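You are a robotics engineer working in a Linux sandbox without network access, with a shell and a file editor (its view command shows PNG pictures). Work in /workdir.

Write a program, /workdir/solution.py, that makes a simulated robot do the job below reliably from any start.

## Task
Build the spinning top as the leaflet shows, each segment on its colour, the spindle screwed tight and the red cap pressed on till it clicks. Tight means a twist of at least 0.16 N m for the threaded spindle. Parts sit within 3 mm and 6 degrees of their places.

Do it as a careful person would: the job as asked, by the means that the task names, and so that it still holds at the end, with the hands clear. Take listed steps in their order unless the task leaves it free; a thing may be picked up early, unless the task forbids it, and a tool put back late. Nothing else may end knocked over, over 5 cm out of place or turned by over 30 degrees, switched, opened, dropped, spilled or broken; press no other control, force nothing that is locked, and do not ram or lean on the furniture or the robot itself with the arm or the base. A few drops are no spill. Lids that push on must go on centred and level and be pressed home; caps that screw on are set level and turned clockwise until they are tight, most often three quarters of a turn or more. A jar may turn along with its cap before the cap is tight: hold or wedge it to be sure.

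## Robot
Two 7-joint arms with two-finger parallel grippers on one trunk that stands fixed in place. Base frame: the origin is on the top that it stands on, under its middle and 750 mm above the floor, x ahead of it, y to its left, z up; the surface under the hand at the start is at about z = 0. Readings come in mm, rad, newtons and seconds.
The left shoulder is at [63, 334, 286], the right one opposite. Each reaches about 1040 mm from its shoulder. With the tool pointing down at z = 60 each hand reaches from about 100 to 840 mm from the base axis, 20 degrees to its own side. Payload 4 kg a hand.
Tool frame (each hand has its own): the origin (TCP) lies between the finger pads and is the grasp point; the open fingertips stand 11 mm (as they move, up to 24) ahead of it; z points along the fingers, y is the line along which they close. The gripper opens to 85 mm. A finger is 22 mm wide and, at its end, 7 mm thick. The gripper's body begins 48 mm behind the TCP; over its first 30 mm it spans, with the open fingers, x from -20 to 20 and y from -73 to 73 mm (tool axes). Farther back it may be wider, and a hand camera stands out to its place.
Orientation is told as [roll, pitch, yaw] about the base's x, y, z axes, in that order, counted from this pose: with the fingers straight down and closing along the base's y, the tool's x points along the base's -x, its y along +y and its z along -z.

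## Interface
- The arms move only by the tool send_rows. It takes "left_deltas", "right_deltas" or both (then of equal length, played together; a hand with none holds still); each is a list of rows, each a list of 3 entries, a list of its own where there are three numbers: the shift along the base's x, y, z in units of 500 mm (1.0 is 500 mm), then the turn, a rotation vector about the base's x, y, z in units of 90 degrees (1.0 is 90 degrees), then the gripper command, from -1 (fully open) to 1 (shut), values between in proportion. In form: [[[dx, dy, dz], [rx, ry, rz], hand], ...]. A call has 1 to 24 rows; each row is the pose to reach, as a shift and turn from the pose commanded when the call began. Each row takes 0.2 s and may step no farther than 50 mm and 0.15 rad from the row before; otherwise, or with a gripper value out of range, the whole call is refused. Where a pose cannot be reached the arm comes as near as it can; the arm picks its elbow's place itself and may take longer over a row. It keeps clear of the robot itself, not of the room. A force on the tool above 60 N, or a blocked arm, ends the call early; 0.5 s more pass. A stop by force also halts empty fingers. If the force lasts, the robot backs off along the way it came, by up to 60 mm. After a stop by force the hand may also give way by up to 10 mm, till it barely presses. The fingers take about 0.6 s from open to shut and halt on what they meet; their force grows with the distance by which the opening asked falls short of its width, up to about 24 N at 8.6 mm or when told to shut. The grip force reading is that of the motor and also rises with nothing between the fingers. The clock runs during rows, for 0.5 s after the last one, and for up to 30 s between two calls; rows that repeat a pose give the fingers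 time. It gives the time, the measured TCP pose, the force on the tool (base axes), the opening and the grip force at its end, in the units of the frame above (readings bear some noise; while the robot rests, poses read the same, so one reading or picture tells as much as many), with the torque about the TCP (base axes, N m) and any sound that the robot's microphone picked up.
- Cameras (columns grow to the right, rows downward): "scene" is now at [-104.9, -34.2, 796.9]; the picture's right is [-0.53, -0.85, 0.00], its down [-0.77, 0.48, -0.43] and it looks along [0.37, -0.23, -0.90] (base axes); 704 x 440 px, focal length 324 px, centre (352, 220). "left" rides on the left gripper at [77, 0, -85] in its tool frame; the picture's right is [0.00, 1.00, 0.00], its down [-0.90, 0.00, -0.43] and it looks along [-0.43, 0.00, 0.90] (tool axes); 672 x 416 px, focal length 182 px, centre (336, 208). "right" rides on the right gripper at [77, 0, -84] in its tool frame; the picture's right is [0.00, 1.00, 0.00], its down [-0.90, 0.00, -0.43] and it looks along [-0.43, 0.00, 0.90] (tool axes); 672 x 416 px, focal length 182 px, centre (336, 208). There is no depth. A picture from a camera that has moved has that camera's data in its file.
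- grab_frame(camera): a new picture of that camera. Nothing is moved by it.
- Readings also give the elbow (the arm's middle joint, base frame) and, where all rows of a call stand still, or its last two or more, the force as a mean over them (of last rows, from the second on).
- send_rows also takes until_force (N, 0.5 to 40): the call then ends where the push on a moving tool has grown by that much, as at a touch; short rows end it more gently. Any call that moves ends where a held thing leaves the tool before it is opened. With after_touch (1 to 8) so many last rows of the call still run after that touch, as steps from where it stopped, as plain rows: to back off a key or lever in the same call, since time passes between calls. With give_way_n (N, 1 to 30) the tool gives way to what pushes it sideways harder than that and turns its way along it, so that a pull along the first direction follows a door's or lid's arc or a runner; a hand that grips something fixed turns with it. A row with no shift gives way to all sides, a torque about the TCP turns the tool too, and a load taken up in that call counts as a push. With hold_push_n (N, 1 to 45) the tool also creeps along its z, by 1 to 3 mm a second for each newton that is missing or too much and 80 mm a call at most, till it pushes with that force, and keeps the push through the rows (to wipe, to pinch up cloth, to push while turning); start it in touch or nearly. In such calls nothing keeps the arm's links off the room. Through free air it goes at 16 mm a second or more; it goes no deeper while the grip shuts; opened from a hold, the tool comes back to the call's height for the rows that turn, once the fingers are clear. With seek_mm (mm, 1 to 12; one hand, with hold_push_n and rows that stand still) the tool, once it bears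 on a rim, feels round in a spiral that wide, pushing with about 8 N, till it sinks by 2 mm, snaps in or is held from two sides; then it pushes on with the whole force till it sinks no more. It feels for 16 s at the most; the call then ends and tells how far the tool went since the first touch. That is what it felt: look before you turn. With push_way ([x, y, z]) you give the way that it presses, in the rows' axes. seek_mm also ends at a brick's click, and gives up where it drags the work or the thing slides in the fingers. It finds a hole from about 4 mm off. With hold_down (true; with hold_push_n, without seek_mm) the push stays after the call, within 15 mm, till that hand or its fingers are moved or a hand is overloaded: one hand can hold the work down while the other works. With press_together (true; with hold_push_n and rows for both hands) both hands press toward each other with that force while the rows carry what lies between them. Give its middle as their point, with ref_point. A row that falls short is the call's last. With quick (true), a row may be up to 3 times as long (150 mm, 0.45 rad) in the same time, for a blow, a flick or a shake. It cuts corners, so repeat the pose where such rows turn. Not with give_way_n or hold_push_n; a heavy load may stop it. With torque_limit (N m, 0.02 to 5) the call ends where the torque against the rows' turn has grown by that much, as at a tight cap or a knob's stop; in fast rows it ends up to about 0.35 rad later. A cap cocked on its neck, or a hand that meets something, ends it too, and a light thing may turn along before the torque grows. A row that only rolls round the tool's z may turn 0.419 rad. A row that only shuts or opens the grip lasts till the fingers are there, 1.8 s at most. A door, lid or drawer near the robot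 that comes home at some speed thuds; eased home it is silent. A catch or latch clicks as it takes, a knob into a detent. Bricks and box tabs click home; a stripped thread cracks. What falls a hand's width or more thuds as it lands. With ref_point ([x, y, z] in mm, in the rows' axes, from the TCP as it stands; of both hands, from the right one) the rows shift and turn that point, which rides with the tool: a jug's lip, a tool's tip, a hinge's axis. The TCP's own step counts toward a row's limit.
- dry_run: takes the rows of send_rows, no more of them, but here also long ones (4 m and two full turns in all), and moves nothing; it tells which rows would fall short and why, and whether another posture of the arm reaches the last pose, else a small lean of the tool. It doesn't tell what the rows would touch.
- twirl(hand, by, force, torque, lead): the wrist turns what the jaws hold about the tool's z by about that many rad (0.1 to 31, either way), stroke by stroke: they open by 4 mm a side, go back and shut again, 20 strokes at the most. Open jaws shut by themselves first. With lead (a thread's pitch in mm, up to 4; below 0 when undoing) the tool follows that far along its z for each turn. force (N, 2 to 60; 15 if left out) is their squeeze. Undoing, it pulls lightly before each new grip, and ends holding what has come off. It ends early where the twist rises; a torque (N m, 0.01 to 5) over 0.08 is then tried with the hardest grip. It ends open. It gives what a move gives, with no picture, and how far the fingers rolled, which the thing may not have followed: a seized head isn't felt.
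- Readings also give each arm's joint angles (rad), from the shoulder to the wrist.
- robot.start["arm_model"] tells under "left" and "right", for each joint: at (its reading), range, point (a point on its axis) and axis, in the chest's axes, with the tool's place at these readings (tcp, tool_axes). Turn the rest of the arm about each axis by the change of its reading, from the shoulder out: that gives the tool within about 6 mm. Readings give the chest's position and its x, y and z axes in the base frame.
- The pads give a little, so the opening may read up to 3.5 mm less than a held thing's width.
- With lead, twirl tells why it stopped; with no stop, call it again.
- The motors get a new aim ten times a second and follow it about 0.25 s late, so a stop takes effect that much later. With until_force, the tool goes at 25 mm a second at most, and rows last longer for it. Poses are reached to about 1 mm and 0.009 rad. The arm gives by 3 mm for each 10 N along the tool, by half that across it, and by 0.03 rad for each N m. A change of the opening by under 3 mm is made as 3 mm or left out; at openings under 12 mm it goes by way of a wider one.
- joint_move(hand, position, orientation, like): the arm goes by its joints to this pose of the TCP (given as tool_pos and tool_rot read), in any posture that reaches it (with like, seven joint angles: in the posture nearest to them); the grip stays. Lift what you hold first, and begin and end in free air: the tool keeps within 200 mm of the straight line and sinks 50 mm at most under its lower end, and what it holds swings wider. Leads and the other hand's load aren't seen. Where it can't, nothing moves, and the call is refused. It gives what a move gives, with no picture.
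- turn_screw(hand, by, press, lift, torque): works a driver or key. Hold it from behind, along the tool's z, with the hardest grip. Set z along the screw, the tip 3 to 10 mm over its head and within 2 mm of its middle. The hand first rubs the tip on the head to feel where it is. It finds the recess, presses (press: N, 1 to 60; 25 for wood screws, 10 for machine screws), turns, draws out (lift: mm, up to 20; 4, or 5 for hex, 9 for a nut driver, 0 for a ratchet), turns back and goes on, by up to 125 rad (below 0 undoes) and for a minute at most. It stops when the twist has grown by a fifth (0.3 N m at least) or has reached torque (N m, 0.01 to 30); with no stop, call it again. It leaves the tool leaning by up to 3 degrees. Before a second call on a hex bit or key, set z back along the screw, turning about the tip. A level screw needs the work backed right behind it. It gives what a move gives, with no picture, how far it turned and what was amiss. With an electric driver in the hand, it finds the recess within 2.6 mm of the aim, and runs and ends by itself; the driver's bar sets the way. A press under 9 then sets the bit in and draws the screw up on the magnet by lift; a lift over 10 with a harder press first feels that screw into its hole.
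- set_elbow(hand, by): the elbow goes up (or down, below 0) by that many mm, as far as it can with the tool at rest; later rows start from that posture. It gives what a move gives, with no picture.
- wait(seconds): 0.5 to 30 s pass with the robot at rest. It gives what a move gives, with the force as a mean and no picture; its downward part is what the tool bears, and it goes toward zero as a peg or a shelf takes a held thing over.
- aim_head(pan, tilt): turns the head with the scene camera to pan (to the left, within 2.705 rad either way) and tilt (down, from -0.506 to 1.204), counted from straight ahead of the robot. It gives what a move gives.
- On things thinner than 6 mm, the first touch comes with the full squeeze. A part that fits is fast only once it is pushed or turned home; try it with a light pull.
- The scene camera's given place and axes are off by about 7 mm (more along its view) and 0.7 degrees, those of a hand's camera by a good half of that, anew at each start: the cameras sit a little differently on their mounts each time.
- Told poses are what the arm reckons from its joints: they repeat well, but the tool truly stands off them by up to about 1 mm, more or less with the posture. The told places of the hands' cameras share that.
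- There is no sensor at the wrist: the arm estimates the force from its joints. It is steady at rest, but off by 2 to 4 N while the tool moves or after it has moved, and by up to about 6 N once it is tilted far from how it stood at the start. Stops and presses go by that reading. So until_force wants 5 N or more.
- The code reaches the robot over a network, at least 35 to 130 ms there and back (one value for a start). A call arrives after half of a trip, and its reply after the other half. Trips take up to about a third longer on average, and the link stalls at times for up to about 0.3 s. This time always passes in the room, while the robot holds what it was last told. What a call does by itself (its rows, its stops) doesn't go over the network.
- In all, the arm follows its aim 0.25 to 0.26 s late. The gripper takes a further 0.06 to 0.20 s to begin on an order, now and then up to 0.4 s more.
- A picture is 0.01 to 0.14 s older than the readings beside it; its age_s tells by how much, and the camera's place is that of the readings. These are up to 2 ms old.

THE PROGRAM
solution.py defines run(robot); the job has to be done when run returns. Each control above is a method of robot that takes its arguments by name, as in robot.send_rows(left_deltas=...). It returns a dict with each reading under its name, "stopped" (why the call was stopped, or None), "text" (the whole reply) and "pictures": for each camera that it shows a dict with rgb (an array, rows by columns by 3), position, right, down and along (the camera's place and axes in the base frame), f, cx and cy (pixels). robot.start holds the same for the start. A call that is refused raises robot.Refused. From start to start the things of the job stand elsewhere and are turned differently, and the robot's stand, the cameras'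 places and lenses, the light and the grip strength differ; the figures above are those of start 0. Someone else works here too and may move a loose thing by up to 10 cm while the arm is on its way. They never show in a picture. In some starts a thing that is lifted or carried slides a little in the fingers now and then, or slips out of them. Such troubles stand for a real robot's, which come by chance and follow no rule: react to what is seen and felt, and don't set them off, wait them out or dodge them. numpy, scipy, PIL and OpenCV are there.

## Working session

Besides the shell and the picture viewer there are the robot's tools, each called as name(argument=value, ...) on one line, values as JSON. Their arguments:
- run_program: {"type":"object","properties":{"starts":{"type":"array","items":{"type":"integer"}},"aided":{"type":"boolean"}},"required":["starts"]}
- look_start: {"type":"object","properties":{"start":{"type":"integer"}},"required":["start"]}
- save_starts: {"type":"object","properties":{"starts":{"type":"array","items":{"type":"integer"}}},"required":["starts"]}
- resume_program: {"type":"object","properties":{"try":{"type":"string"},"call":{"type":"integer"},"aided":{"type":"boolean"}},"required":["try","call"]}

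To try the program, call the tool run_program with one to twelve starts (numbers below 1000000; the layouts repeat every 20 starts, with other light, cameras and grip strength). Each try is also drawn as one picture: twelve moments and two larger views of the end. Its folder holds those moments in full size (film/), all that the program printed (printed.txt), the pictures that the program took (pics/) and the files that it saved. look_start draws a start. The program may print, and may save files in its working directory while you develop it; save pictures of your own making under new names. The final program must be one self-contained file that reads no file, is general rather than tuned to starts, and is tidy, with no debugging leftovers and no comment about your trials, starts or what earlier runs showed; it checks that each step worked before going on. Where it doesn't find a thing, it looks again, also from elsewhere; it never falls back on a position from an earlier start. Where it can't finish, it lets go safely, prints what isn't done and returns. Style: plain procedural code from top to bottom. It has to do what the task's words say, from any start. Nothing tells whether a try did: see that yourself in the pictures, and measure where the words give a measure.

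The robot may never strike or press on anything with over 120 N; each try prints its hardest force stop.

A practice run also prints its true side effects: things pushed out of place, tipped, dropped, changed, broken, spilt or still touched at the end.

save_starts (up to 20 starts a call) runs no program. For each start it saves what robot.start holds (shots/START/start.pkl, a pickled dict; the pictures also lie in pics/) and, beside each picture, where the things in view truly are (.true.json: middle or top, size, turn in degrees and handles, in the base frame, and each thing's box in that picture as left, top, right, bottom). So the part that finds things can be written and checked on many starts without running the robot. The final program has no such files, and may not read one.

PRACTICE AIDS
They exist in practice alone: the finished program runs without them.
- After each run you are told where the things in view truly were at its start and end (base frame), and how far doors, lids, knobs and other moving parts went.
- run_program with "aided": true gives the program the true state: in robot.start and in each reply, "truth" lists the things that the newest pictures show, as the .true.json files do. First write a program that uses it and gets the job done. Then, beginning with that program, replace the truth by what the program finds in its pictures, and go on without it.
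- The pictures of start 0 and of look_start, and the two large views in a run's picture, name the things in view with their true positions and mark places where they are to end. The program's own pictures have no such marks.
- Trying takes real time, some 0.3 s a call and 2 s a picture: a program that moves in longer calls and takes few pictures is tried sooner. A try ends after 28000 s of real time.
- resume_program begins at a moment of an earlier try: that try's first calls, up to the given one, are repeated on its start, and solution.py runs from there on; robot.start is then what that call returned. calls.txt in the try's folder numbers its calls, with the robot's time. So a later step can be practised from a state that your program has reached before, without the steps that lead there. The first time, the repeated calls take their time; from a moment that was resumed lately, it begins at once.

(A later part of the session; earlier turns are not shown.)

```bash
cd /workdir && cat src/d_motion.py
```

```text
# ---------------------------------------------------------------- moving

class Setback(Exception):
    """A step did not work; the part is looked for and tried anew."""


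def call(control, **arguments):
    try:
        job["reading"] = getattr(job["robot"], control)(**arguments)
    except job["robot"].Refused as refusal:
        raise Setback("%s was refused: %s" % (control, refusal))
    job["heard"] += str(job["reading"].get("heard", ""))
    extra = [(k, v) for k, v in job["reading"].items() if not k.startswith(("left_", "right_", "chest", "head", "stopped", "clock", "text", "pictures", "truth")) and "joints allow" not in k]  # DEV
    if extra: log("    >", control, extra, job["reading"]["clock"])  # DEV
    return job["reading"]


def opening_of(hand):
    return job["reading"][hand + "_grip_width"]


def force_on(hand):
    return np.array(job["reading"][hand + "_force"])


def row(hand, shift=(0, 0, 0), turn=(0, 0, 0)):
    return [[float(v) / 500 for v in shift], [float(v) / (PI / 2) for v in turn], job["grip"][hand]]


def rows_to(hand, poses):
    """Rows through poses; their turns go on smoothly past half a circle."""
    tool, rows, last = tool_frame(hand), [], np.zeros(3)
    for goal in map(pose_frame, poses):
        turn = Rotation.from_matrix(goal[:3, :3] @ tool[:3, :3].T).as_rotvec()
        long_way = turn * (1 - 2 * PI / max(np.linalg.norm(turn), 1e-6))
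        last = min(turn, long_way, key=lambda t: np.linalg.norm(t - last))
        rows.append(row(hand, goal[:3, 3] - tool[:3, 3], last))
    return rows


def send(hand, rows, **options):
    """Plays rows; True if they all ran. It is a setback if a held part leaves the fingers meanwhile."""
    rows = mishap(hand, rows, options)  # DEV
    stopped = call("send_rows", **{hand + "_deltas": rows}, **options)["stopped"]
    if job["holding"] and (opening_of(job["holding"][0]) < 4 or "left the tool" in str(stopped)):
        name = job["holding"][1]
        lose_track(name)
        raise Setback("the %s slipped out of the fingers" % name)
    return not stopped


def shift(hand, by, step=20.0, **options):
    """Moves the hand in a straight line; True if nothing stopped it."""
    count = int(np.ceil(np.linalg.norm(by) / step - 1e-9))
    for done in range(0, count, 24):
        rows = [row(hand, np.asarray(by, float) * (i + 1) / count) for i in range(min(24, count - done))]
        if not send(hand, rows, **options):
            return False
    return True


def lower(hand, z, step=2.0, force=6.0):
    """Goes straight down to a height, or until the hand meets something; True if it got there."""
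    return shift(hand, -UP * max(0, round(tool_frame(hand)[2, 3] - z)), step, until_force=force)


def set_grip(hand, opening):
    job["grip"][hand] = float(np.clip(1 - 2 * opening / 85, -1, 1))
    send(hand, [row(hand)])


def trim(hand, pose):
    """Corrects the hand's pose in the whole millimetres and half degrees in which the arm aims."""
    for _ in range(3):
        tool, goal = tool_frame(hand), pose_frame(pose)
        off = goal[:3, 3] - tool[:3, 3]
        turn = Rotation.from_matrix(goal[:3, :3] @ tool[:3, :3].T).as_rotvec() / np.radians(0.5)
        off, turn = np.round(off) * (abs(off) > 0.56), np.round(turn) * (abs(turn) > 0.65) * np.radians(0.5)
        if np.linalg.norm(off) > 40 or np.linalg.norm(turn) > 0.14:
            raise Setback("the arm is not where it was sent")
        if not (off.any() or turn.any()):
            return
        send(hand, [row(hand, off, turn)])


def near(hand, pose):
    """The pose with its heading counted from the hand's present one."""
    heading = pose_now(hand)[3]
    return np.r_[pose[:3], heading + wrap(pose[3] - heading), pose[4]]


def in_reach(hand, path):
    """Whether the robot itself says that it can follow a path."""
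    picked = np.unique(np.linspace(0, len(path) - 1, 24).round().astype(int))
    try:
        verdict = job["robot"].dry_run(**{hand + "_deltas": rows_to(hand, path[picked])})["text"]
        if "short" in verdict: log("  dry", verdict[:200], path[0], path[-1], job["reading"][hand + "_joint angles"])  # DEV
        return "short" not in verdict
    except job["robot"].Refused:
        import traceback; log("  dry refused", traceback.format_exc()[-300:])  # DEV
        return False


def raise_elbow(hand):
    """Brings the elbow back up where it has sagged to one side."""
    sag = postures(hand, [pose_now(hand)])[1][0, 2] - job["reading"][hand + "_elbow"][2]
    if sag > 14:
        call("set_elbow", hand=hand, by=float(sag + 5))


def follow(hand, path):
    for piece in np.array_split(np.vstack([path, path[-1]]), len(path) // 16 + 1):
        if not send(hand, rows_to(hand, piece)):
            raise Setback("the %s arm was stopped: %s" % (hand, job["reading"]["stopped"]))
        if np.linalg.norm(tool_frame(hand)[:3, 3] - piece[-1, :3]) > 8:
            raise Setback("the %s arm fell short" % hand)
        raise_elbow(hand)


def travel(hand, goal, skip=(), load=None, then=()):
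    """Takes the hand to a pose by a clear way; then are poses that it must be able to go on to."""
    for path, _ in zip(routes(hand, pose_now(hand), goal, opening_of(hand), skip, load), range(5)):
        if in_reach(hand, np.vstack([path] + [np.tile(pose, (len(path) // 20 + 1, 1)) for pose in then])):
            job["away"].add(hand)
            follow(hand, path)
            return True
    log("  no travel", hand, pose_now(hand), goal, clearance(hand, [pose_now(hand), goal], opening_of(hand), skip, load)[0])  # DEV
    return False


def set_posture(hand, pose):
    """Goes by the joints to a pose high above the table, elbow up."""
    tool = pose_frame(pose)
    angles = Rotation.from_matrix(tool[:3, :3] @ FINGERS_DOWN).as_euler("xyz")
    try:
        call("joint_move", hand=hand, position=pose[:3].tolist(), orientation=angles.tolist(),
             like=postures(hand, [pose])[0][0].tolist())
    except Setback:
        return False
    return True


def twisted(hand):
    """Whether the wrist has flipped into the posture that leaves the hand little room to turn."""
    angles = job["reading"][hand + "_joint angles"]
    return angles[5] < 0 or abs(wrap(angles[4])) > 2.4


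def park(hand):
    """Takes an empty hand to its waiting place."""
    if hand not in job["away"]:
        return
    if not travel(hand, home(hand)):
        shift(hand, UP * max(0.0, home(hand)[2] - tool_frame(hand)[2, 3]), 30)
    if twisted(hand) or abs(job["reading"][hand + "_joint angles"][2]) > 0.45 or np.linalg.norm((pose_now(hand) - home(hand))[:3]) > 10:
        set_posture(hand, home(hand))
    job["away"].discard(hand)
    job["parked"][hand] = arm_capsules(hand)


def look(camera):
    reply = job["robot"].grab_frame(camera=camera)
    job["truth"] = reply.get("truth")  # DEV
    return view_of(reply["pictures"][camera], camera)
```

```bash
cd /workdir && cat src/b_vision.py
```

```text
# ---------------------------------------------------------------- pictures

# Hue ranges in the plane of log(R/G), log(B/G), with the mat's colour at the origin.
HUES = {"red": (-11, 22), "orange": (-48, -11), "yellow": (-95, -48), "green": (-155, -110), "blue": (85, 150)}
# Weights of R, G and B under which a thing is brighter than what lies round it.
CONTRAST = {"red": (0.3, -1, 0), "orange": (0.3, 0, -1), "yellow": (0.6, 0, -0.75), "blue": (-1, 0, 0.3),
            "green": (-0.7, 0.4, -0.7), "grey": (0.8, -1.6, 1.0), "white": (0.5, -0.8, 0.3)}


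def told_frame(picture):
    return frame(picture["position"], np.stack([picture[k] for k in ("right", "down", "along")], 1))


def view_of(picture, camera):
    """A picture with its camera's frame and the robot's pose at that moment; a hand's camera rides on its tool."""
    told = tool_frame(camera) @ job["camera in tool"][camera] if camera in HANDS else told_frame(picture)
    view = {"rgb": picture["rgb"].astype(np.float32), "told": told, "f": picture["f"], "camera": camera,
            "centre": np.array([picture["cx"], picture["cy"]]) - 0.5,
            "arms": [c for hand in HANDS if hand != camera for c in arm_capsules(hand)], "fingers": []}
    if camera in HANDS:
        view["tool"] = tool_frame(camera)
        view["arms"] += arm_capsules(camera)[:2]
        half = job["reading"][camera + "_grip_width"] / 2
        tip = fingertip(2 * half)
        for s in (-1, 1):
            pad = box((-11, 11), (s * half, s * (half + 8)), (tip - 38, tip))
            link = box((-14, 14), (s * (half + 4), s * (half + 24)), (tip - 60, tip - 36))
            root = box((-20, 20), (s * 8, s * 73), (-78, -70))
            view["fingers"] += [pad, np.vstack([link, box((-8, 8), (s * (half + 10),), (tip - 12,))]),
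                                np.vstack([link, root])]
        view["fingers"] = [apply(view["tool"], p) for p in view["fingers"] + [box((-15, 15), (-38, 38), (-48, -78))]]
    return mounted(view, job["mount"][camera])


def mounted(view, mount):
    """The view with its camera's mounting error put right."""
    return dict(view, eye=view["told"] @ frame(mount[:3], turn_by(mount[3:6])))


def project(view, points):
    local = (np.asarray(points, float) - view["eye"][:3, 3]) @ view["eye"][:3, :3]
    return view["centre"] + view["f"] * local[..., :2] / np.maximum(local[..., 2:], 5.0)


def on_plane(view, pixels, z):
    """Where the pixels' rays meet the level plane at z; far away for rays that do not."""
    flat = (np.asarray(pixels, float) - view["centre"]) / view["f"]
    rays = np.concatenate([flat, np.ones_like(flat[..., :1])], -1) @ view["eye"][:3, :3].T
    eye = view["eye"][:3, 3]
    return eye + rays * (z - eye[2]) / np.minimum(rays[..., 2:], -1e-3)


def sample(image, pixels, blend=cv2.INTER_LINEAR):
    pixels = pixels.astype(np.float32)
    return cv2.remap(image, pixels[..., 0], pixels[..., 1], blend, borderMode=cv2.BORDER_CONSTANT)


def paint(view, pieces, size=None, corner=(0, 0)):
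    """A mask of convex pieces, of the whole picture or of a window."""
    mask = np.zeros(size or view["rgb"].shape[:2], np.uint8)
    for piece in pieces:
        pixels = np.clip(project(view, piece) - corner, -20000, 20000)
        cv2.fillConvexPoly(mask, cv2.convexHull(np.round(pixels * 8).astype(np.int32)), 1, shift=3)
    return mask


def capsule_points(view, capsule):
    """Points on the part of a capsule that lies before the camera."""
    a, b, radius = capsule
    eye = view["eye"]
    ball = np.vstack([ring(radius, 0, 12), ring(radius, 0, 12)[:, ::-1], ring(radius, 0, 12)[:, (0, 2, 1)]])
    points = (np.linspace(a, b, 8)[:, None] + ball).reshape(-1, 3)
    return points[(points - eye[:3, 3]) @ eye[:3, 2] > 20]


def colours(view):
    """Masks of the colours in a view, all judged against the mat's own colour."""
    if "colours" in view:
        return view["colours"]
    logs = np.log(cv2.GaussianBlur(view["rgb"], (0, 0), 0.8) + 6)
    rows, columns = np.mgrid[:logs.shape[0]:4, :logs.shape[1]:4]
    spots, some = on_plane(view, np.stack([columns, rows], -1), 0.0), logs[::4, ::4]
    some = some[(np.hypot(spots[..., 0] - 250, spots[..., 1]) < 750) & (some[..., 1] > np.log(45))]
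    tint = some[:, (0, 2)] - some[:, 1:2]
    greenness = -tint.sum(1)
    centre = np.median(tint[abs(greenness - np.percentile(greenness, 85)) < 0.03], axis=0)
    for _ in range(3):
        mat = np.linalg.norm(tint - centre, axis=1) < 0.06
        centre = np.median(tint[mat], axis=0)
    light = logs.mean(-1) - np.median(some[mat].mean(1))
    a, b = logs[..., 0] - logs[..., 1] - centre[0], logs[..., 2] - logs[..., 1] - centre[1]
    hue, strength = np.degrees(np.arctan2(b, a)), np.hypot(a, b)
    masks = {name: (hue > low) & (hue <= high) & (light > -1.7) & (strength > (0.22 if name == "green" else 0.36))
             for name, (low, high) in HUES.items()}
    a, b = cv2.GaussianBlur(a, (0, 0), 0.8), cv2.GaussianBlur(b, (0, 0), 0.8)
    plain = (a > -0.03) & (b > 0) & (a + b > 0.125) & (np.hypot(a, b) < 0.36)
    masks["strength"] = strength
    coloured = cv2.dilate(np.uint8(np.any([masks[name] for name in HUES], axis=0)), np.ones((9, 9), np.uint8))
    masks["grey"] = plain & (light > -1.2) & (coloured == 0)
    masks["mat"] = (np.hypot(a, b) < 0.085) & (light > -0.9)
    weight = cv2.GaussianBlur(masks["mat"].astype(np.float32), (0, 0), 20) + 1e-3
    masks["light"] = light - cv2.GaussianBlur(light * masks["mat"], (0, 0), 20) / weight
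    view["colours"] = masks
    return masks


def coloured_like(view, name):
    masks = colours(view)
    return masks["red"] | masks["orange"] if name in ("sleeve", "cap") else masks[COLOUR[name]]


def blobs(mask, least=6):
    """The pixels (column, row) of each patch of a mask."""
    mask = cv2.morphologyEx(mask.astype(np.uint8), cv2.MORPH_CLOSE, np.ones((3, 3), np.uint8))
    count, labels, stats, _ = cv2.connectedComponentsWithStats(mask)
    found = []
    for label in range(1, count):
        left, top, width, height, area = stats[label]
        if area >= least:
            found.append(np.argwhere(labels[top:top + height, left:left + width] == label)[:, ::-1] + (left, top))
    return found


def hidden(view, with_body=True):
    """A mask of what the robot, the leaflet and the stand cover."""
    pieces = [capsule_points(view, capsule) for capsule in view["arms"] + MAST]
    pieces = [piece for piece in pieces if len(piece) > 2] + view["fingers"]
    if "leaflet" in job:
        pieces.append(leaflet_corners(job["leaflet"]))
    if with_body and view["camera"] in job["body"]:
        stand = [box((-58, 58), (-58, 58), (0, 8)), lathe((55, 8), (58, 90), corners=6), lathe((14, 90), (14, job["top"]))]
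        pieces += [apply(job["body"][view["camera"]], piece) for piece in stand]
    return paint(view, pieces) > 0


# ---------------------------------------------------------------- finding things

def find_mat(view):
    """The mat's extent: least x, greatest x, least y, greatest y."""
    xs, ys = np.arange(-400.0, 1000, 10), np.arange(-1100.0, 1100, 10)
    grid = np.stack(np.meshgrid(xs, ys, [0.0], indexing="ij"), -1)[:, :, 0]
    mat = sample(colours(view)["mat"].astype(np.uint8), project(view, grid), cv2.INTER_NEAREST)
    cells = max(blobs(cv2.morphologyEx(mat, cv2.MORPH_OPEN, np.ones((3, 3), np.uint8))), key=len)
    return np.r_[np.percentile(xs[cells[:, 1]], (0.3, 99.7)), np.percentile(ys[cells[:, 0]], (0.3, 99.7))]


def find_leaflet(view):
    """x, y and yaw of the leaflet: its face is bright and plain within its outline."""
    masks = colours(view)
    seen = ~paint(view, [p for p in (capsule_points(view, c) for c in view["arms"]) if len(p) > 2]).astype(bool)
    paper = np.clip(masks["light"], -0.3, 0.4) + 0.4 * masks["grey"] - 0.2 * masks["mat"]
    layers = np.dstack([paper * seen, seen]).astype(np.float32)
    corners = leaflet_corners((0, 0, 0))
    inside, outside = [], []
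    for i, count in enumerate((16, 12, 8, 12)):
        a, b = corners[i], corners[(i + 1) % 4]
        inward = corners[(i + 2) % 4] - b
        inward /= np.linalg.norm(inward)
        edge = a + np.linspace(0.04, 0.96, count)[:, None] * (b - a)
        inside.append(edge + 5 * inward)
        outside.append(edge - 7 * inward)
    rims = np.vstack(inside + outside)
    best = np.array([520.0, 0.0, 0.0])
    for spans, steps in (((260, 480, 0.6), (8, 12, 0.05)), ((10, 14, 0.06), (2, 2, 0.01))):
        xs, ys, yaws = [c + np.arange(-s, s + d / 2, d) for c, s, d in zip(best, spans, steps)]
        shifts = np.stack(np.meshgrid(xs, ys, [0.0]), -1).reshape(-1, 3)
        top = -np.inf
        for yaw in yaws:
            values = sample(layers, project(view, shifts[:, None] + rims @ turn_z(yaw).T))
            within, without = np.split(values, 2, axis=1)
            score = ((within[..., 0] - without[..., 0]) * within[..., 1] * without[..., 1]).mean(1)
            if score.max() > top:
                top, best = score.max(), np.r_[shifts[score.argmax(), :2], yaw]
    return best if top > 0.15 else None


def find_body(view):
    """The body's frame from its three colour patches; its x points to the red one."""
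    free = ~hidden(view, with_body=False)
    spots = [[on_plane(view, blob.mean(0), FLOOR_Z) for blob in blobs(colours(view)[colour] & free)]
             for colour in SEGMENTS]
    best, least = None, 9.0
    for trio in ((r, y, b) for r in spots[0] for y in spots[1] if np.linalg.norm(r - y) < 80 for b in spots[2]):
        centre = np.mean(trio, axis=0)
        spokes = np.array([turn_z(-i * 2 * PI / 3) @ (spot - centre) for i, spot in enumerate(trio)])
        yaw = bearing(spokes.mean(0))
        misfit = np.linalg.norm(spokes - turn_z(yaw) @ (33.0, 0, 0), axis=1).max()
        if misfit < least:
            best, least = frame(centre * (1, 1, 0), turn_z(yaw)), misfit
    return best


def searchable(view, spots, near, within):
    """Whether spots lie on the mat, close enough to the camera, and near a given point."""
    low_x, high_x, low_y, high_y = job["mat"]
    x, y, eye = spots[..., 0], spots[..., 1], view["eye"][:3, 3]
    reach = np.inf if view["camera"] == "scene" or near is not None else min(1.6 * eye[2], 480.0)
    good = (low_x < x) & (x < high_x) & (low_y < y) & (y < high_y) & (np.hypot(x - eye[0], y - eye[1]) < reach)
    local = (spots - np.r_[job["leaflet"][:2], 0]) @ turn_z(job["leaflet"][2])
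    good &= (local[..., 0] < 5 - LEAFLET_DEPTH / 2) | (abs(local[..., 1]) > LEAFLET_WIDTH / 2 + 10)
    return good if near is None else good & (np.hypot(x - near[0], y - near[1]) < within)


def find_lid(view, near, within):
    """Where the clear lid may stand, told by its boss: a pale ring round a dark hole."""
    limits = job["mat"] if near is None else np.repeat(near[:2], 2) + np.array([-1, 1, -1, 1]) * (within + 30)
    grid = np.stack(np.meshgrid(np.arange(*limits[:2], 1.5), np.arange(*limits[2:], 1.5), [36.0]), -1)[:, :, 0]
    pixels, light = project(view, grid), np.clip(colours(view)["light"], -1, 0.6)
    free = (sample(np.uint8(~view["hidden"]), pixels, cv2.INTER_NEAREST) > 0) & searchable(view, grid, near, within)
    plan = sample(light, pixels)
    x, y = np.meshgrid(np.arange(-16, 17) * 1.5, np.arange(-16, 17) * 1.5)

    def sectors(inner, outer, count):
        band = (np.hypot(x, y) >= inner) & (np.hypot(x, y) <= outer)
        kernels = [np.float32(band & (np.floor(np.arctan2(y, x) / (2 * PI) % 1 * count) == k)) for k in range(count)]
        return np.sort([cv2.filter2D(plan, -1, kernel / kernel.sum()) for kernel in kernels], axis=0)

    boss = sectors(7, 11, 6)[:3].mean(0)
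    shade = 0.0 if near is None else 0.3
    score = np.minimum(boss - sectors(0, 3, 1)[0], boss - sectors(17, 22, 6)[2] + shade) * free
    found = []
    for i, j in np.argwhere((score > 0.11) & (score == cv2.dilate(score, np.ones((15, 15), np.uint8)))):
        shades = sample(light, project(view, grid[i, j] + ring(13.3, 0, 72))[None])[0]
        yaw = np.angle(shades @ np.exp(6j * np.arange(72) * 2 * PI / 72)) / 6
        found.append((min(0.3 + 1.3 * score[i, j], 0.95), frame(grid[i, j] * (1, 1, 0), turn_z(yaw))))
    return sorted(found, key=lambda f: -f[0])


def match_blob(view, name, blob, covered):
    """For each way to rest, the frame in which a part covers a blob best, as (share of overlap, frame)."""
    pieces, centre = SHAPE[name], blob.mean(0)
    spot = on_plane(view, centre, np.vstack(pieces)[:, 2].mean())
    reach = int(np.abs(project(view, spot + box((-50, 50), (-50, 50), (-20, 50))) - centre).max().clip(0, 200)) + 4
    corner, size = np.round(centre).astype(int) - reach, (2 * reach, 2 * reach)
    window = cv2.warpAffine(np.uint8(~covered), np.float32([[1, 0, -corner[0]], [0, 1, -corner[1]]]), size)
    shown = np.zeros(size, np.uint8)
    if name in ("ballast", "sleeve", "cap"):
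        cv2.fillConvexPoly(shown, cv2.convexHull((blob - corner).astype(np.int32)), 1)
    else:
        within = blob[(np.abs(blob - corner - reach + 0.5) < reach).all(1)] - corner
        shown[within[:, 1], within[:, 0]] = 1
    shown &= window
    if not shown.any():
        return []
    centre = np.argwhere(shown).mean(0)[::-1] + corner

    def overlap(yaw, rest):
        place = resting(name, 0, 0, yaw, rest)
        height = apply(place, np.vstack(pieces)).mean(0)
        place[:2, 3] = (on_plane(view, centre, height[2]) - height)[:2]
        for _ in range(3):
            drawn = paint(view, [apply(place, piece) for piece in pieces], size, corner)
            moments = cv2.moments(drawn & window, True)
            if not moments["m00"]:
                return 0.0, place
            at = np.array([moments["m10"], moments["m01"]]) / moments["m00"] + corner
            place[:2, 3] += (on_plane(view, centre, height[2]) - on_plane(view, at, height[2]))[:2]
        share = (drawn & shown).sum() / ((drawn & window) | shown).sum() - 0.06 * (rest != RESTS[name][0])
        return share * min(1.0, 0.4 + 0.8 * moments["m00"] / drawn.sum()), place

    matches, any_rest = [], name in ("spindle", "sleeve") or name in job["unsure"]
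    for rest in RESTS[name] if any_rest else RESTS[name][:1]:
        yaws = np.arange(0, 2 * PI, 0.2) if rest[0] or name in SEGMENTS else [0.0]
        yaw = max(yaws, key=lambda y: overlap(y, rest)[0])
        matches.append(max((overlap(yaw + d, rest) for d in (0, -0.05, 0.05, -0.1, 0.1)), key=lambda m: m[0]))
    return matches


def find_part(view, name, near=None, within=150.0):
    """Where a loose part may rest on the mat, as (share of overlap, frame), the best first."""
    if "hidden" not in view:
        view["hidden"] = hidden(view)
    if name == "lid":
        return find_lid(view, near, within)
    masks, covered, pieces, found = colours(view), view["hidden"], SHAPE[name], []
    for blob in blobs(coloured_like(view, name) & ~covered):
        if COLOUR[name] in HUES:
            strength = masks["strength"][blob[:, 1], blob[:, 0]]
            blob = blob[strength > 0.45 * np.percentile(strength, 80)]
        spot = on_plane(view, blob.mean(0), np.vstack(pieces)[:, 2].mean())
        if not searchable(view, spot, near, within):
            continue
        area = paint(view, [apply(resting(name, spot[0], spot[1], 0, RESTS[name][0]), p) for p in pieces]).sum()
        if area < 20 or not 0.2 < len(blob) / area < 2.2 or masks[COLOUR[name]][blob[:, 1], blob[:, 0]].mean() < 0.4:
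            continue
        trust = 1 - 0.5 * (name == "ballast") * (masks["light"][blob[:, 1], blob[:, 0]] > 0.3).mean()
        found += [(trust * share, place) for share, place in match_blob(view, name, blob, covered) if trust * share > 0.35]
    return sorted(found, key=lambda f: -f[0])


# ---------------------------------------------------------------- fitting outlines

def edge_samples(view, features):
    """Points along the visible outlines of features, each (points, colour weights, kind).

    A "solid" hides the outlines of the other solids and is brighter than its ground. So is a "face",
    which shows from one side only, and a "patch", which need not be convex. A "brink" may also be a
    step in shade either way, "metal" is a solid with such brinks, and a "line" is a thin bright one.
    """
    pixels = [project(view, points).astype(np.float32) for points, _, _ in features]
    loops = [np.arange(len(p)) if f[2] == "patch" else cv2.convexHull(p, returnPoints=False)[:, 0]
             for p, f in zip(pixels, features)]
    if "screen" not in view:
        view["screen"] = cv2.dilate(paint(view, view["fingers"]), np.ones((5, 5), np.uint8))
    samples, first = [], np.cumsum([0] + [len(p) for p in pixels])
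    for k, (loop, (_, weights, kind)) in enumerate(zip(loops, features)):
        if kind == "face" and cv2.contourArea(pixels[k], True) > -12:
            continue
        corners = pixels[k][loop]
        sides = np.roll(corners, -1, 0) - corners
        lengths = np.linalg.norm(sides, axis=1) + 1e-9
        ends = np.r_[0, np.cumsum(lengths)]
        run = np.arange(0, min(ends[-1], 2000), 1.5)
        i = np.searchsorted(ends, run, side="right") - 1
        share = (run - ends[i]) / lengths[i]
        spots = corners[i] + share[:, None] * sides[i]
        normals = sides[i, ::-1] * (1, -1) / lengths[i, None] * np.sign(cv2.contourArea(corners, True))
        keep = (lengths[i] < 8) | (np.minimum(share, 1 - share) * lengths[i] > 2)
        keep &= sample(1 - view["screen"], spots[None], cv2.INTER_NEAREST)[0] > 0
        for j, other in enumerate(features):
            if j != k and kind == other[2] in ("solid", "metal"):
                keep &= np.array([cv2.pointPolygonTest(pixels[j][loops[j]], (float(u), float(v)), True) < -1.5
                                  for u, v in spots])
        if keep.any():
            samples.append((first[k] + loop[i][keep], first[k] + np.roll(loop, -1)[i][keep], share[keep],
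                            spots[keep], normals[keep], weights, kind))
    return samples


def seek_edges(view, spots, normals, weights, kind, reach):
    """The nearest strong edge across each spot: how far off it is, and whether there is one."""
    steps = np.arange(-reach - 1.5, reach + 1.51, 0.25)
    across = spots[:, None] + steps[:, None] * normals[:, None]
    tangent = (normals[:, ::-1] * (1, -1))[:, None]
    profile = sum(sample(view["rgb"], across + k * tangent, cv2.INTER_CUBIC) for k in (-0.8, 0, 0.8)) / 3
    if kind == "line":
        response = (profile[:, 6:-6] - (profile[:, :-12] + profile[:, 12:]) / 2) @ weights
    else:
        step = profile[:, 3:-9] - profile[:, 9:-3]
        response = step @ weights
        if kind in ("brink", "metal"):
            response = np.hypot(step @ np.float32((0.3, 0.59, 0.11)), np.maximum(response, 0))
    peak, rows = response.argmax(1), np.arange(len(spots))
    inner = np.clip(peak, 1, response.shape[1] - 2)
    before, top, after = (response[rows, inner + d] for d in (-1, 0, 1))
    offset = steps[6 + inner] + 0.125 * np.clip((before - after) / np.minimum(before - 2 * top + after, -1e-6), -2, 2)
    return offset, (peak == inner) & (top > max(3.5, 0.25 * np.percentile(top, 75)))


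def fit(model, spread, reaches=(5, 3, 2, 1.5, 1.5)):
    """Finds the change of a model's numbers that lays its outlines on the edges in its views.

    model(change) gives a list of (view, features); spread is how far each number is thought to be
    off, 0 holding it. Each outline may also swell or shrink a little, as blur makes it.
    Returns the change and the share of the outlines that lies on an edge.
    """
    spread = np.asarray(spread, float)
    free, change = np.flatnonzero(spread), np.zeros(len(spread))

    def pixels(numbers):
        return np.vstack([project(view, points) for view, features in model(numbers) for points, _, _ in features])

    for reach in reaches:
        parts, start, total = [], 0, 0
        for view, features in model(change):
            for a, b, share, spots, normals, weights, kind in edge_samples(view, features):
                offset, good = seek_edges(view, spots, normals, np.array(weights, np.float32), kind, reach)
                edges, outline = spots + offset[:, None] * normals, np.full(len(good), len(parts))
                parts.append([v[good] for v in (start + a, start + b, share, edges, normals, outline)])
                total += len(good)
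            start += sum(len(points) for points, _, _ in features)
        if sum(len(part[0]) for part in parts) < 12:
            return change, 0.0
        a, b, share, edges, normals, outline = (np.concatenate(v) for v in zip(*parts))

        def misses(numbers):
            at = pixels(numbers)
            return ((at[a] + share[:, None] * (at[b] - at[a]) - edges) * normals).sum(1)

        miss = misses(change)
        slopes = [(misses(change + np.eye(len(spread))[k] * spread * 0.01) - miss) / 0.01 for k in free]
        slopes = np.stack(slopes + [0.25 * (outline == k) for k in range(len(parts))], 1)
        step, so_far = np.zeros(slopes.shape[1]), np.r_[change[free] / spread[free], np.zeros(len(parts))]
        for scale in (reach, reach / 2, reach / 3, reach / 4, reach / 4):
            weight = 1 / (1 + ((miss + slopes @ step) / scale) ** 2) ** 2
            step = -np.linalg.solve((slopes.T * weight) @ slopes + np.eye(len(step)), (slopes.T * weight) @ miss + so_far)
        change[free] += step[:len(free)] * spread[free]
    return change, (np.abs(miss + slopes @ step) < 0.7).sum() / total


def part_features(name, place):
    """The outlines that show where a part is."""
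    weights, dark = CONTRAST[COLOUR[name]], (-0.4, -0.3, -0.3)
    if name == "lid":
        features = [(ring(14.2, 36, 6), weights, "brink"), (ring(5.3, 36), dark, "face")]
    elif name == "yellow" and not lies(place):
        features = [(level(SEGMENT_OUTLINE, 7.5), weights, "brink")]
    elif name == "ballast" and not lies(place):
        features = [(ring(21.7, 5.8), weights, "solid"), (SHAPE[name][1], weights, "solid"), (ring(4.9, 25.7), dark, "face")]
    else:
        features = [(piece, weights, "metal" if name == "ballast" else "solid") for piece in SHAPE[name]]
        features += [(ring(5.2, 0.3)[::-1], dark, "face")] * int(shows_hole(name, place))
    return [(apply(place, points), weights, kind) for points, weights, kind in features]


def fit_part(views, name, place, spread, reaches=(5, 3, 2, 1.5, 1.5)):
    """Refines a part's frame; spread is for its shift and turn along the base's axes."""
    change, quality = fit(lambda c: [(view, part_features(name, nudge(place, c))) for view in views], spread, reaches)
    return nudge(place, change), quality


def hole_is_dark(view, place):
    """Whether a view shows a dark hole in the middle of a part's underside."""
    hole, brim = (np.median(sample(view["rgb"], project(view, apply(place, ring(r, 0)))[None])[0, :, 0]) for r in (3, 8))
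    return hole < 0.7 * brim


def body_features(body, bare=SEGMENTS):
    """The body's rim and those of its patches that are still bare."""
    features = [(apply(body, ring(RIM_RADIUS, RIM_Z, 6)), (0.5, 0, 0.5), "line")]
    weights = {"red": (1, -1, 0), "yellow": (0.5, 0.5, -1), "blue": (-1, 0, 1)}
    return features + [(apply(body, patch_points(i)), weights[colour], "patch")
                       for i, colour in enumerate(SEGMENTS) if colour in bare]


def fit_mount(views, body):
    """A hand camera's mounting error and the body's frame, from views of the body from several sides."""
    def model(change):
        features = body_features(nudge(body, change[6:]))
        return [(mounted(view, change[:6]), features) for view in views]

    change, quality = fit(model, (4, 4, 4, 0.01, 0.01, 0.01, 10, 10, 0.4, 0, 0, 0.1), (8, 5, 3, 2, 1.5, 1.5))
    return change[:6], nudge(body, change[6:]), quality


def body_seen(view, name, held):
    """The body's frame as it looks past a held part, which takes out the error of the arm's posture."""
    body, bare = job["body"][view["camera"]], SEGMENTS[max(0, ORDER.index(name) - 1):]
    view = {key: value for key, value in view.items() if key != "screen"}
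    view["fingers"] = view["fingers"] + [apply(view["tool"] @ held, piece) for piece in SHAPE[name]]
    change, quality = fit(lambda c: [(view, body_features(nudge(body, c), bare))], (2, 2, 0, 0, 0, 0.04), (4, 3, 2, 1.5))
    log("  body", change[:2].round(2), round(np.degrees(change[5]), 1), round(quality, 2))  # DEV
    return nudge(body, change) if quality > 0.7 else body


def has_moved(name, before, after, by):
    points = np.vstack(SHAPE[name])
    return np.linalg.norm(apply(before, points) - apply(after, points), axis=1).max() > by


def fit_held(view, name, held, way, start, spread, reaches=(4, 3, 2, 1.5)):
    """Refines a held part's frame in the tool by four numbers: shifts along x, y and a way, and a turn about z."""
    def moved(change):
        x, y, along, turn = start + change
        return nudge(held, np.r_[(x, y, 0) + along * way, 0, 0, turn])

    change, quality = fit(lambda c: [(view, part_features(name, view["tool"] @ moved(c)))], spread, reaches)
    return moved(change), quality


def find_slide(view, name, held):
    """A held part's frame in the tool: the one given, unless the view shows that it has slid or turned."""
    down, spins = -view["tool"][2, :3] * (1, 0, 1), name in SEGMENTS
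    starts = [(0, 0, drop, 0) for drop in (0, 5, 10, 15, -5)]
    starts += [(0, 0, 0, turn) for turn in (-0.24, -0.12, 0.12, 0.24) if spins]
    _, as_before = fit_held(view, name, held, down, np.zeros(4), (0.3, 0.3, 0, 0.003 * spins), (2, 1.5))
    fits = [fit_held(view, name, held, down, start, (0, 0.2, 4, 0.08 * spins)) for start in starts]
    slid, quality = max(fits, key=lambda f: f[1])
    job["slide log"] = "%.2f %.2f %s %s" % (as_before, quality, (slid - held)[:3, 3].round(1), np.degrees(Rotation.from_matrix(slid[:3, :3] @ held[:3, :3].T).as_rotvec()).round())  # DEV
    gain = quality - as_before
    return slid if gain > 0.05 and has_moved(name, held, slid, 2.5 if gain < 0.25 else 1.2) else held
```

```bash
cd /workdir && cat dev/exp_tw.py; ls runs | tail -8; cat runs/030*/printed.txt | head -60; cat runs/029*/printed.txt | head -60; cat dev/tight.py
```

```text
import numpy as np
HAND="right"; Y0=6
def run(robot):
    r=robot.start; p0=np.array(r[HAND+"_tool_pos"]); y0=r[HAND+"_tool_rot"][2]
    def show(tag,r):
        t=robot.grab_frame(camera=HAND)["truth"]; s=[x for x in t if "spindle" in x["name"]][0]; b=[x for x in t if "body" in x["name"]][0]
        print(tag,"total",(Y0-s["yaw"]+b["yaw"])%360,"body",b["yaw"],b["centre"][2],r["clock"])
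    def rows(rs,**k): return robot.send_rows(**{HAND+"_deltas":rs},**k)
    def back(r):
        d=p0-r[HAND+"_tool_pos"]; a=(y0-r[HAND+"_tool_rot"][2]-1.3+np.pi)%(2*np.pi)-np.pi+1.3; n=int(abs(a)/0.3)+1
        return rows([[(d*k/n/500).tolist(),[0,0,float(a*k/n/(np.pi/2))],0.1] for k in range(1,n+1)])
    r=robot.twirl(hand=HAND,by=31.0,force=20.0,torque=0.08,lead=1.25); show("down",r)
    Z=[0,0,0]
    for a in (4,6,8,10,12,14,16,18,20,23,26,29,32,35,38,41,44,48):
        r=back(r); r=rows([[Z,Z,1.0]]); t0=r[HAND+"_wrist_torque"][2]; w0=r[HAND+"_grip_width"]
        n=min(24,a//2); r=rows([[Z,[0,0,-a*k/n/90],1.0] for k in range(1,n+1)])
        t1=r[HAND+"_wrist_torque"][2]; w=r[HAND+"_grip_width"]; t1b=robot.wait(seconds=0.5)[HAND+"_wrist_torque"][2]
        r=rows([[Z,Z,0.1]]); t2=r[HAND+"_wrist_torque"][2]
        show("a %d w %.1f %.1f before %.3f held %.3f %.3f open %.3f diff %.3f"%(a,w0,w,t0,t1,t1b,t2,t1-t2),r)
028_start4
028_start5
028_start6
028_start7
028_start8
028_start9
029_start11
030_start11
down total 4.0 body -91.0 62.0 567.7
a 4 w 26.2 26.2 before 0.100 held 0.050 -0.020 open -0.080 diff 0.130 total 7.0 body -91.0 62.0 574.8
a 6 w 26.9 26.2 before 0.050 held 0.100 0.030 open -0.080 diff 0.180 total 9.0 body -91.0 62.0 580.1
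a 8 w 26.9 26.2 before -0.030 held 0.120 0.050 open 0.000 diff 0.120 total 10.0 body -92.0 63.0 585.9
a 10 w 26.9 26.2 before 0.140 held 0.100 0.040 open -0.030 diff 0.130 total 10.0 body -93.0 63.0 591.6
a 12 w 26.9 26.2 before -0.050 held 0.150 0.080 open -0.010 diff 0.160 total 11.0 body -94.0 63.0 597.2
a 14 w 26.9 26.2 before -0.060 held 0.220 0.150 open 0.010 diff 0.210 total 11.0 body -95.0 63.0 603.1
a 16 w 26.9 26.2 before 0.060 held 0.140 0.070 open -0.070 diff 0.210 total 13.0 body -95.0 63.0 609.1
a 18 w 26.9 26.2 before -0.030 held 0.200 0.110 open 0.010 diff 0.190 total 13.0 body -95.0 63.0 615.4
a 20 w 26.9 26.9 before -0.040 held -0.080 -0.050 open -0.190 diff 0.110 total 15.0 body -94.0 63.0 622.2
a 23 w 26.9 26.9 before 0.020 held 0.210 0.110 open -0.010 diff 0.220 total 16.0 body -94.0 63.0 629.3
a 26 w 26.9 26.9 before 0.050 held 0.260 0.190 open 0.100 diff 0.160 total 17.0 body -94.0 63.0 636.7
a 29 w 26.9 26.9 before 0.100 held 0.130 0.090 open -0.010 diff 0.140 total 16.0 body -95.0 63.0 644.2
a 32 w 26.9 26.9 before -0.080 held 0.150 0.120 open 0.040 diff 0.110 total 18.0 body -94.0 63.0 652.4
a 35 w 26.9 26.9 before 0.040 held 0.070 0.070 open -0.020 diff 0.090 total 18.0 body -95.0 63.0 661.0
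a 38 w 26.9 26.9 before -0.070 held 0.060 0.050 open -0.010 diff 0.070 total 18.0 body -95.0 63.0 669.6
a 41 w 26.2 26.9 before 0.030 held 0.070 0.060 open -0.020 diff 0.090 total 19.0 body -94.0 63.0 678.6
a 44 w 26.2 26.2 before -0.060 held 0.080 0.060 open -0.050 diff 0.130 total 20.0 body -94.0 63.0 687.9
a 48 w 26.2 26.9 before -0.070 held 0.190 0.120 open 0.000 diff 0.190 total 21.0 body -94.0 63.0 697.6
[292.7 -89.9 132.7] -2.108
start None None None [0. 0. 0.] w 40.6 rel 233.0 body -95.0 63.0 0 549.1
down the twist at the wrist rose to the torque ask 3.875 3 [ 0.4  0.1 -1.1] w 40.6 rel 0.0 body -89.0 62.0 0 568.0
clock: 568.0
left_tool_pos: [345.1, 399.6, 380.4]
left_tool_rot: [-0.002, -0.002, -2.911]
left_force: [-0.5, 0.3, 1.9]
left_mean force: [-0.53, 0.45, 1.86]
left_wrist_torque: [-0.31, 0.05, 0.24]
left_grip_width: 41.6
left_gripper_force: 0.1
left_joint angles: [-0.065, -0.052, 0.166, 1.676, 0.01, 1.52, 0.0]
left_elbow: [39.0, 334.0, 705.9]
right_tool_pos: [293.1, -89.8, 131.6]
right_tool_rot: [0.00
short None 0.593 2 [0.1 0.3 0.1] w 40.6 rel 351.0 body -95.0 63.0 0 586.3
short None 0.593 1 [-0.4 -0.2 -0.6] w 40.0 rel 350.0 body -95.0 63.0 0 594.5
short None 0.593 1 [ 0.2 -0.3  0.1] w 40.0 rel 350.0 body -95.0 63.0 0 602.8
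short None 0.593 1 [0.6 0.  0.4] w 40.0 rel 350.0 body -95.0 63.0 0 611.0
short None 0.593 1 [ 0.2 -0.3  0. ] w 40.0 rel 349.0 body -95.0 63.0 0 618.8
short None 0.593 1 [ 1.1  0.1 -0.8] w 40.0 rel 349.0 body -95.0 63.0 0 627.0
short None 0.593 1 [0.4 0.1 0.3] w 40.0 rel 349.0 body -95.0 63.0 0 635.1
short None 0.593 1 [-0.6 -0.3 -0.1] w 40.0 rel 348.0 body -95.0 63.0 0 643.4
import glob,re,sys,numpy as np
rows=[]
for r in sorted(glob.glob('/workdir/runs/0*_*')):
    if int(r.split('/')[-1][:3])<int(sys.argv[1]): continue
    try: L=open(r+'/log.txt').read().replace('np.float64','').splitlines()
    except OSError: continue
    tw=[i for i,l in enumerate(L) if l.startswith('  twirl')]
    if not tw: continue
    pre=L[:tw[0]]
    g=float([l.split()[2] for l in pre if l.startswith('  gripped')][-1])
    hold=[l for l in pre if l.startswith('  hold')][-1]
    m=re.search(r"'TRUE', \[[^\]]*\], [\d.]+, (-?[\d.]+)\)",hold)
    if not m: continue
    plan=[l for l in pre if l.startswith('plan')][-1].split(); hg=eval(' '.join(plan[6:]))[3]
    ty=float(re.search(r"\], (-?[\d.]+), \d+\)",[l for l in pre if l.startswith('  closer')][-1]).group(1))
    hs=float(re.search(r'\[([^\]]*)\]',[l for l in pre if l.startswith('  start')][-1]).group(1).split()[3])
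    y0=ty+np.degrees(hs-hg)+90
    rel=[]
    for i in tw:
        t=re.findall(r'\((-?[\d.]+), ([\d.]+)\)',L[i]); rel.append(float(t[0][0])-float(t[1][0]) if len(t)==2 else np.nan)
    rows.append((g,r.split('/')[-1],round(y0%360),[round((y0-x)%360) for x in rel],round(rel[-1]%360)))
for x in sorted(rows): print(*x)
```

```bash
cd /workdir && grep -h "twirl" runs/027_start3[2-5]/log.txt | cut -c1-330 | head -40; python3 dev/tight.py 027
```

```text
    > twirl [('fingers rolled', 16.755), ('strokes', 6)] 485.4
  twirl None 16.8 [293.1   10.1  136.7    0.25  -0.01] [1.759, 0.752, 1.262, 1.913, -0.81, 1.105, -3.063] [(-176.0, 141.0), (-91.0, 62.0)]
    > twirl [('fingers rolled', 16.755), ('strokes', 6)] 564.0
  twirl None 16.8 [292.3   10.5  134.7    0.25  -0.01] [1.759, 0.75, 1.253, 1.918, -0.813, 1.096, -3.065] [(-56.0, 139.0), (-94.0, 63.0)]
    > twirl [('fingers rolled', 4.416), ('strokes', 4)] 605.1
  twirl the twist at the wrist rose to the torque asked for 4.4 [292.7   10.7  132.    -3.48  -0.  ] [1.29, 0.485, 0.452, 1.895, -0.286, 0.826, -1.023] [(40.0, 137.0), (-92.0, 62.0)]
    > twirl [('fingers rolled', 0.035), ('strokes', 2)] 621.2
  twirl the twist at the wrist rose to the torque asked for 0.0 [292.7   10.8  133.1   -2.03  -0.  ] [1.011, 0.463, 0.054, 1.883, -0.03, 0.798, 0.175] [(36.0, 138.0), (-93.0, 63.0)]
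    > twirl [('fingers rolled', 16.93), ('strokes', 6)] 500.9
  twirl None 16.9 [292.7  -90.4  137.7   -0.17  -0.  ] [1.765, 0.805, 1.562, 2.15, -0.897, 1.176, -3.065] [(177.0, 142.0), (-94.0, 63.0)]
    > twirl [('fingers rolled', 16.93), ('strokes', 6)] 581.4
  twirl None 16.9 [293.4  -90.1  134.    -0.16   0.  ] [1.756, 0.798, 1.541, 2.157, -0.902, 1.155, -3.056] [(-72.0, 139.0), (-94.0, 63.0)]
    > twirl [('fingers rolled', 3.77), ('strokes', 3)] 613.8
  twirl the twist at the wrist rose to the torque asked for 3.8 [293.2  -89.9  133.     0.17  -0.01] [1.744, 0.707, 1.44, 2.162, -0.84, 1.049, -2.813] [(44.0, 138.0), (-93.0, 63.0)]
    > twirl [('fingers rolled', 0.035), ('strokes', 2)] 637.7
  twirl the twist at the wrist rose to the torque asked for 0.0 [293.3  -89.7  132.2   -2.29  -0.  ] [0.531, 0.354, -0.34, 2.114, 0.183, 0.703, -0.136] [(41.0, 138.0), (-93.0, 63.0)]
    > twirl [('fingers rolled', 16.406), ('strokes', 6)] 451.8
  twirl None 16.4 [293.3  110.1  136.2    0.61  -0.01] [1.616, 0.752, 0.911, 1.609, -0.651, 1.103, -3.065] [(-148.0, 142.0), (-92.0, 63.0)]
    > twirl [('fingers rolled', 16.406), ('strokes', 6)] 528.4
  twirl None 16.4 [291.7  110.1  135.     0.6   -0.01] [1.632, 0.764, 0.934, 1.609, -0.663, 1.112, -3.067] [(-8.0, 139.0), (-94.0, 63.0)]
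    > twirl [('fingers rolled', 4.974), ('strokes', 4)] 569.1
  twirl the twist at the wrist rose to the torque asked for 5.0 [292.8  110.1  133.2   -3.09   0.  ] [1.185, 0.618, 0.164, 1.592, -0.119, 0.939, -0.925] [(45.0, 137.0), (-91.0, 62.0)]
    > twirl [('fingers rolled', 0.035), ('strokes', 2)] 584.0
  twirl the twist at the wrist rose to the torque asked for 0.0 [293.3  110.8  132.9   -1.97  -0.  ] [0.99, 0.63, -0.147, 1.576, 0.106, 0.944, 0.003] [(38.0, 138.0), (-93.0, 63.0)]
    > twirl [('fingers rolled', 16.232), ('strokes', 6)] 496.0
  twirl None 16.2 [293.   209.1  137.     1.04   0.  ] [1.442, 0.848, 0.572, 1.213, -0.442, 1.206, -2.972] [(-176.0, 141.0), (-91.0, 62.0)]
    > twirl [('fingers rolled', 16.232), ('strokes', 6)] 569.1
  twirl None 16.2 [292.8  209.1  134.8    1.05  -0.01] [1.431, 0.836, 0.539, 1.234, -0.417, 1.171, -2.979] [(-26.0, 138.0), (-91.0, 62.0)]
    > twirl [('fingers rolled', 5.358), ('strokes', 4)] 608.1
  twirl the twist at the wrist rose to the torque asked for 5.4 [294.   209.3  133.9   -3.13   0.01] [1.175, 0.801, 0.024, 1.213, -0.016, 1.122, -1.14] [(8.0, 137.0), (-92.0, 63.0)]
    > twirl [('fingers rolled', 0.035), ('strokes', 2)] 623.6
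  twirl the twist at the wrist rose to the torque asked for 0.0 [293.7  209.7  133.8   -1.69   0.  ] [1.0, 0.834, -0.326, 1.197, 0.262, 1.148, 0.115] [(6.0, 138.0), (-93.0, 63.0)]
19.7 027_start39 148 [308, 119, 19, 20] 128
19.9 027_start41 188 [245, 134, 17, 19] 169
21.2 028_start11 6 [245, 133, 17, 17, 17] 349
22.8 028_start5 125 [220, 76, 18, 18] 107
26.5 028_start10 194 [219, 79, 22, 22] 172
26.6 027_start42 162 [238, 115, 22, 22] 140
27.4 027_start33 155 [244, 133, 18, 21] 134
28.8 027_start36 164 [235, 113, 22, 22] 142
29.3 027_start32 153 [238, 115, 21, 24] 129
30.4 027_start43 152 [218, 77, 22, 22] 130
37.1 027_start38 154 [247, 133, 24, 25] 129
39.7 027_start34 161 [217, 75, 25, 30] 131
40.6 027_start40 34 [207, 56, 22, 25] 9
42.4 027_start35 123 [208, 58, 23, 24] 99
```

```bash
cd /workdir && cat > dev/exp_tw2.py <<'EOF'
import numpy as np
HAND="right"; Y0=6
def run(robot):
    r=robot.start; p0=np.array(r[HAND+"_tool_pos"]); y0=r[HAND+"_tool_rot"][2]
    def show(tag,r):
        t=robot.grab_frame(camera=HAND)["truth"]; s=[x for x in t if "spindle" in x["name"]][0]; b=[x for x in t if "body" in x["name"]][0]
        print(tag,r["stopped"],r["fingers rolled"],r["strokes"],"total",(Y0-s["yaw"]+b["yaw"])%360,"body",b["yaw"],b["centre"][2],r["clock"])
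    def rows(rs,**k): return robot.send_rows(**{HAND+"_deltas":rs},**k)
    def back(r):
        d=p0-r[HAND+"_tool_pos"]; a=(y0-r[HAND+"_tool_rot"][2]-1.3+np.pi)%(2*np.pi)-np.pi+1.3; n=int(abs(a)/0.3)+1
        return rows([[(d*k/n/500).tolist(),[0,0,float(a*k/n/(np.pi/2))],0.1] for k in range(1,n+1)])
    r=robot.twirl(hand=HAND,by=31.0,force=20.0,torque=0.08,lead=1.25); show("down",r)
    for by,f,tq in [(0.8,20,0.25)]*3+[(0.8,20,0.2)]*4+[(0.8,60,0.2)]*3+[(0.8,20,0.18)]*3+[(1.5,20,0.22)]*3:
        r=back(r); r=robot.twirl(hand=HAND,by=by,force=float(f),torque=tq,lead=1.25); show("by %.1f f %d tq %.2f"%(by,f,tq),r)
EOF
cp dev/exp_tw2.py solution.py
```

```text
(no output)
```

resume_program(try="028_start11", call=274, aided=true)

```text
start 11: the program ran to its end; ended at 783 s after 50 calls; force stops 0; side effects: none; picture: runs/031_start11/film.png
truly, at the start (base frame, mm): ballast weight middle [389.0, -21.0, 13.0], turned 178.0 degrees; colour segment middle [203.0, 286.0, 10.0], turned -56.0 degrees; colour segment middle [211.0, 130.0, 10.0], turned -167.0 degrees; colour segment middle [306.0, 61.0, 10.0], turned 171.0 degrees; dome lid middle [48.0, -180.0, 18.0], turned 140.0 degrees; grip sleeve middle [309.0, -280.0, 19.0], turned -6.0 degrees; threaded spindle middle [372.0, -342.0, 10.0], turned -106.0 degrees; end cap middle [395.0, -121.0, 11.0], turned -117.0 degrees; leaflet middle [547.0, -87.0, 133.0], turned -86.0 degrees; spinning top body middle [293.0, -90.0, 62.0], turned -90.0 degrees
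truly, at the end (base frame, mm): ballast weight middle [292.0, -90.0, 68.0], turned -143.0 degrees; colour segment middle [293.0, -119.0, 74.0], turned -90.0 degrees; colour segment middle [319.0, -74.0, 74.0], turned 30.0 degrees; colour segment middle [267.0, -75.0, 74.0], turned 150.0 degrees; dome lid middle [293.0, -90.0, 86.0], turned -90.0 degrees; grip sleeve middle [309.0, -280.0, 19.0], turned -6.0 degrees; threaded spindle middle [293.0, -90.0, 137.0], turned -104.0 degrees; end cap middle [395.0, -121.0, 11.0], turned -117.0 degrees; spinning top body middle [293.0, -90.0, 62.0], turned -90.0 degrees; leaflet middle [547.0, -87.0, 133.0], turned -86.0 degrees
down the twist at the wrist rose to the torque asked for 3.875 3 total 4.0 body -91.0 62.0 567.7
by 0.8 f 20 tq 0.25 None 0.803 1 total 15.0 body -95.0 63.0 577.3
by 0.8 f 20 tq 0.25 None 0.803 1 total 16.0 body -95.0 63.0 586.5
by 0.8 f 20 tq 0.25 None 0.803 1 total 16.0 body -95.0 63.0 595.0
by 0.8 f 20 tq 0.20 the twist at the wrist rose to the torque asked for 0.349 2 total 17.0 body -89.0 62.0 609.1
by 0.8 f 20 tq 0.20 the twist at the wrist rose to the torque asked for 0.192 2 total 17.0 body -94.0 63.0 622.1
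by 0.8 f 20 tq 0.20 the twist at the wrist rose to the torque asked for 0.646 2 total 17.0 body -95.0 63.0 638.2
by 0.8 f 20 tq 0.20 the twist at the wrist rose to the torque asked for 0.244 2 total 18.0 body -93.0 63.0 652.5
by 0.8 f 60 tq 0.20 the twist at the wrist rose to the torque asked for 0.262 2 total 18.0 body -94.0 63.0 667.9
by 0.8 f 60 tq 0.20 the twist at the wrist rose to the torque asked for 0.122 2 total 18.0 body -93.0 63.0 682.5
by 0.8 f 60 tq 0.20 the twist at the wrist rose to the torque asked for 0.262 2 total 19.0 body -93.0 63.0 698.0
by 0.8 f 20 tq 0.18 the twist at the wrist rose to the torque asked for 0.367 2 total 19.0 body -91.0 62.0 711.7
by 0.8 f 20 tq 0.18 the twist at the wrist rose to the torque asked for 0.122 2 total 19.0 body -88.0 62.0 724.6
by 0.8 f 20 tq 0.18 the twist at the wrist rose to the torque asked for 0.279 2 total 19.0 body -90.0 62.0 737.9
by 1.5 f 20 tq 0.22 the twist at the wrist rose to the torque asked for 0.297 2 total 19.0 body -93.0 63.0 752.1
by 1.5 f 20 tq 0.22 the twist at the wrist rose to the torque asked for 0.733 2 total 19.0 body -92.0 63.0 767.4
by 1.5 f 20 tq 0.22 the twist at the wrist rose to the torque asked for 0.733 2 total 20.0 body -90.0 62.0 782.9
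```

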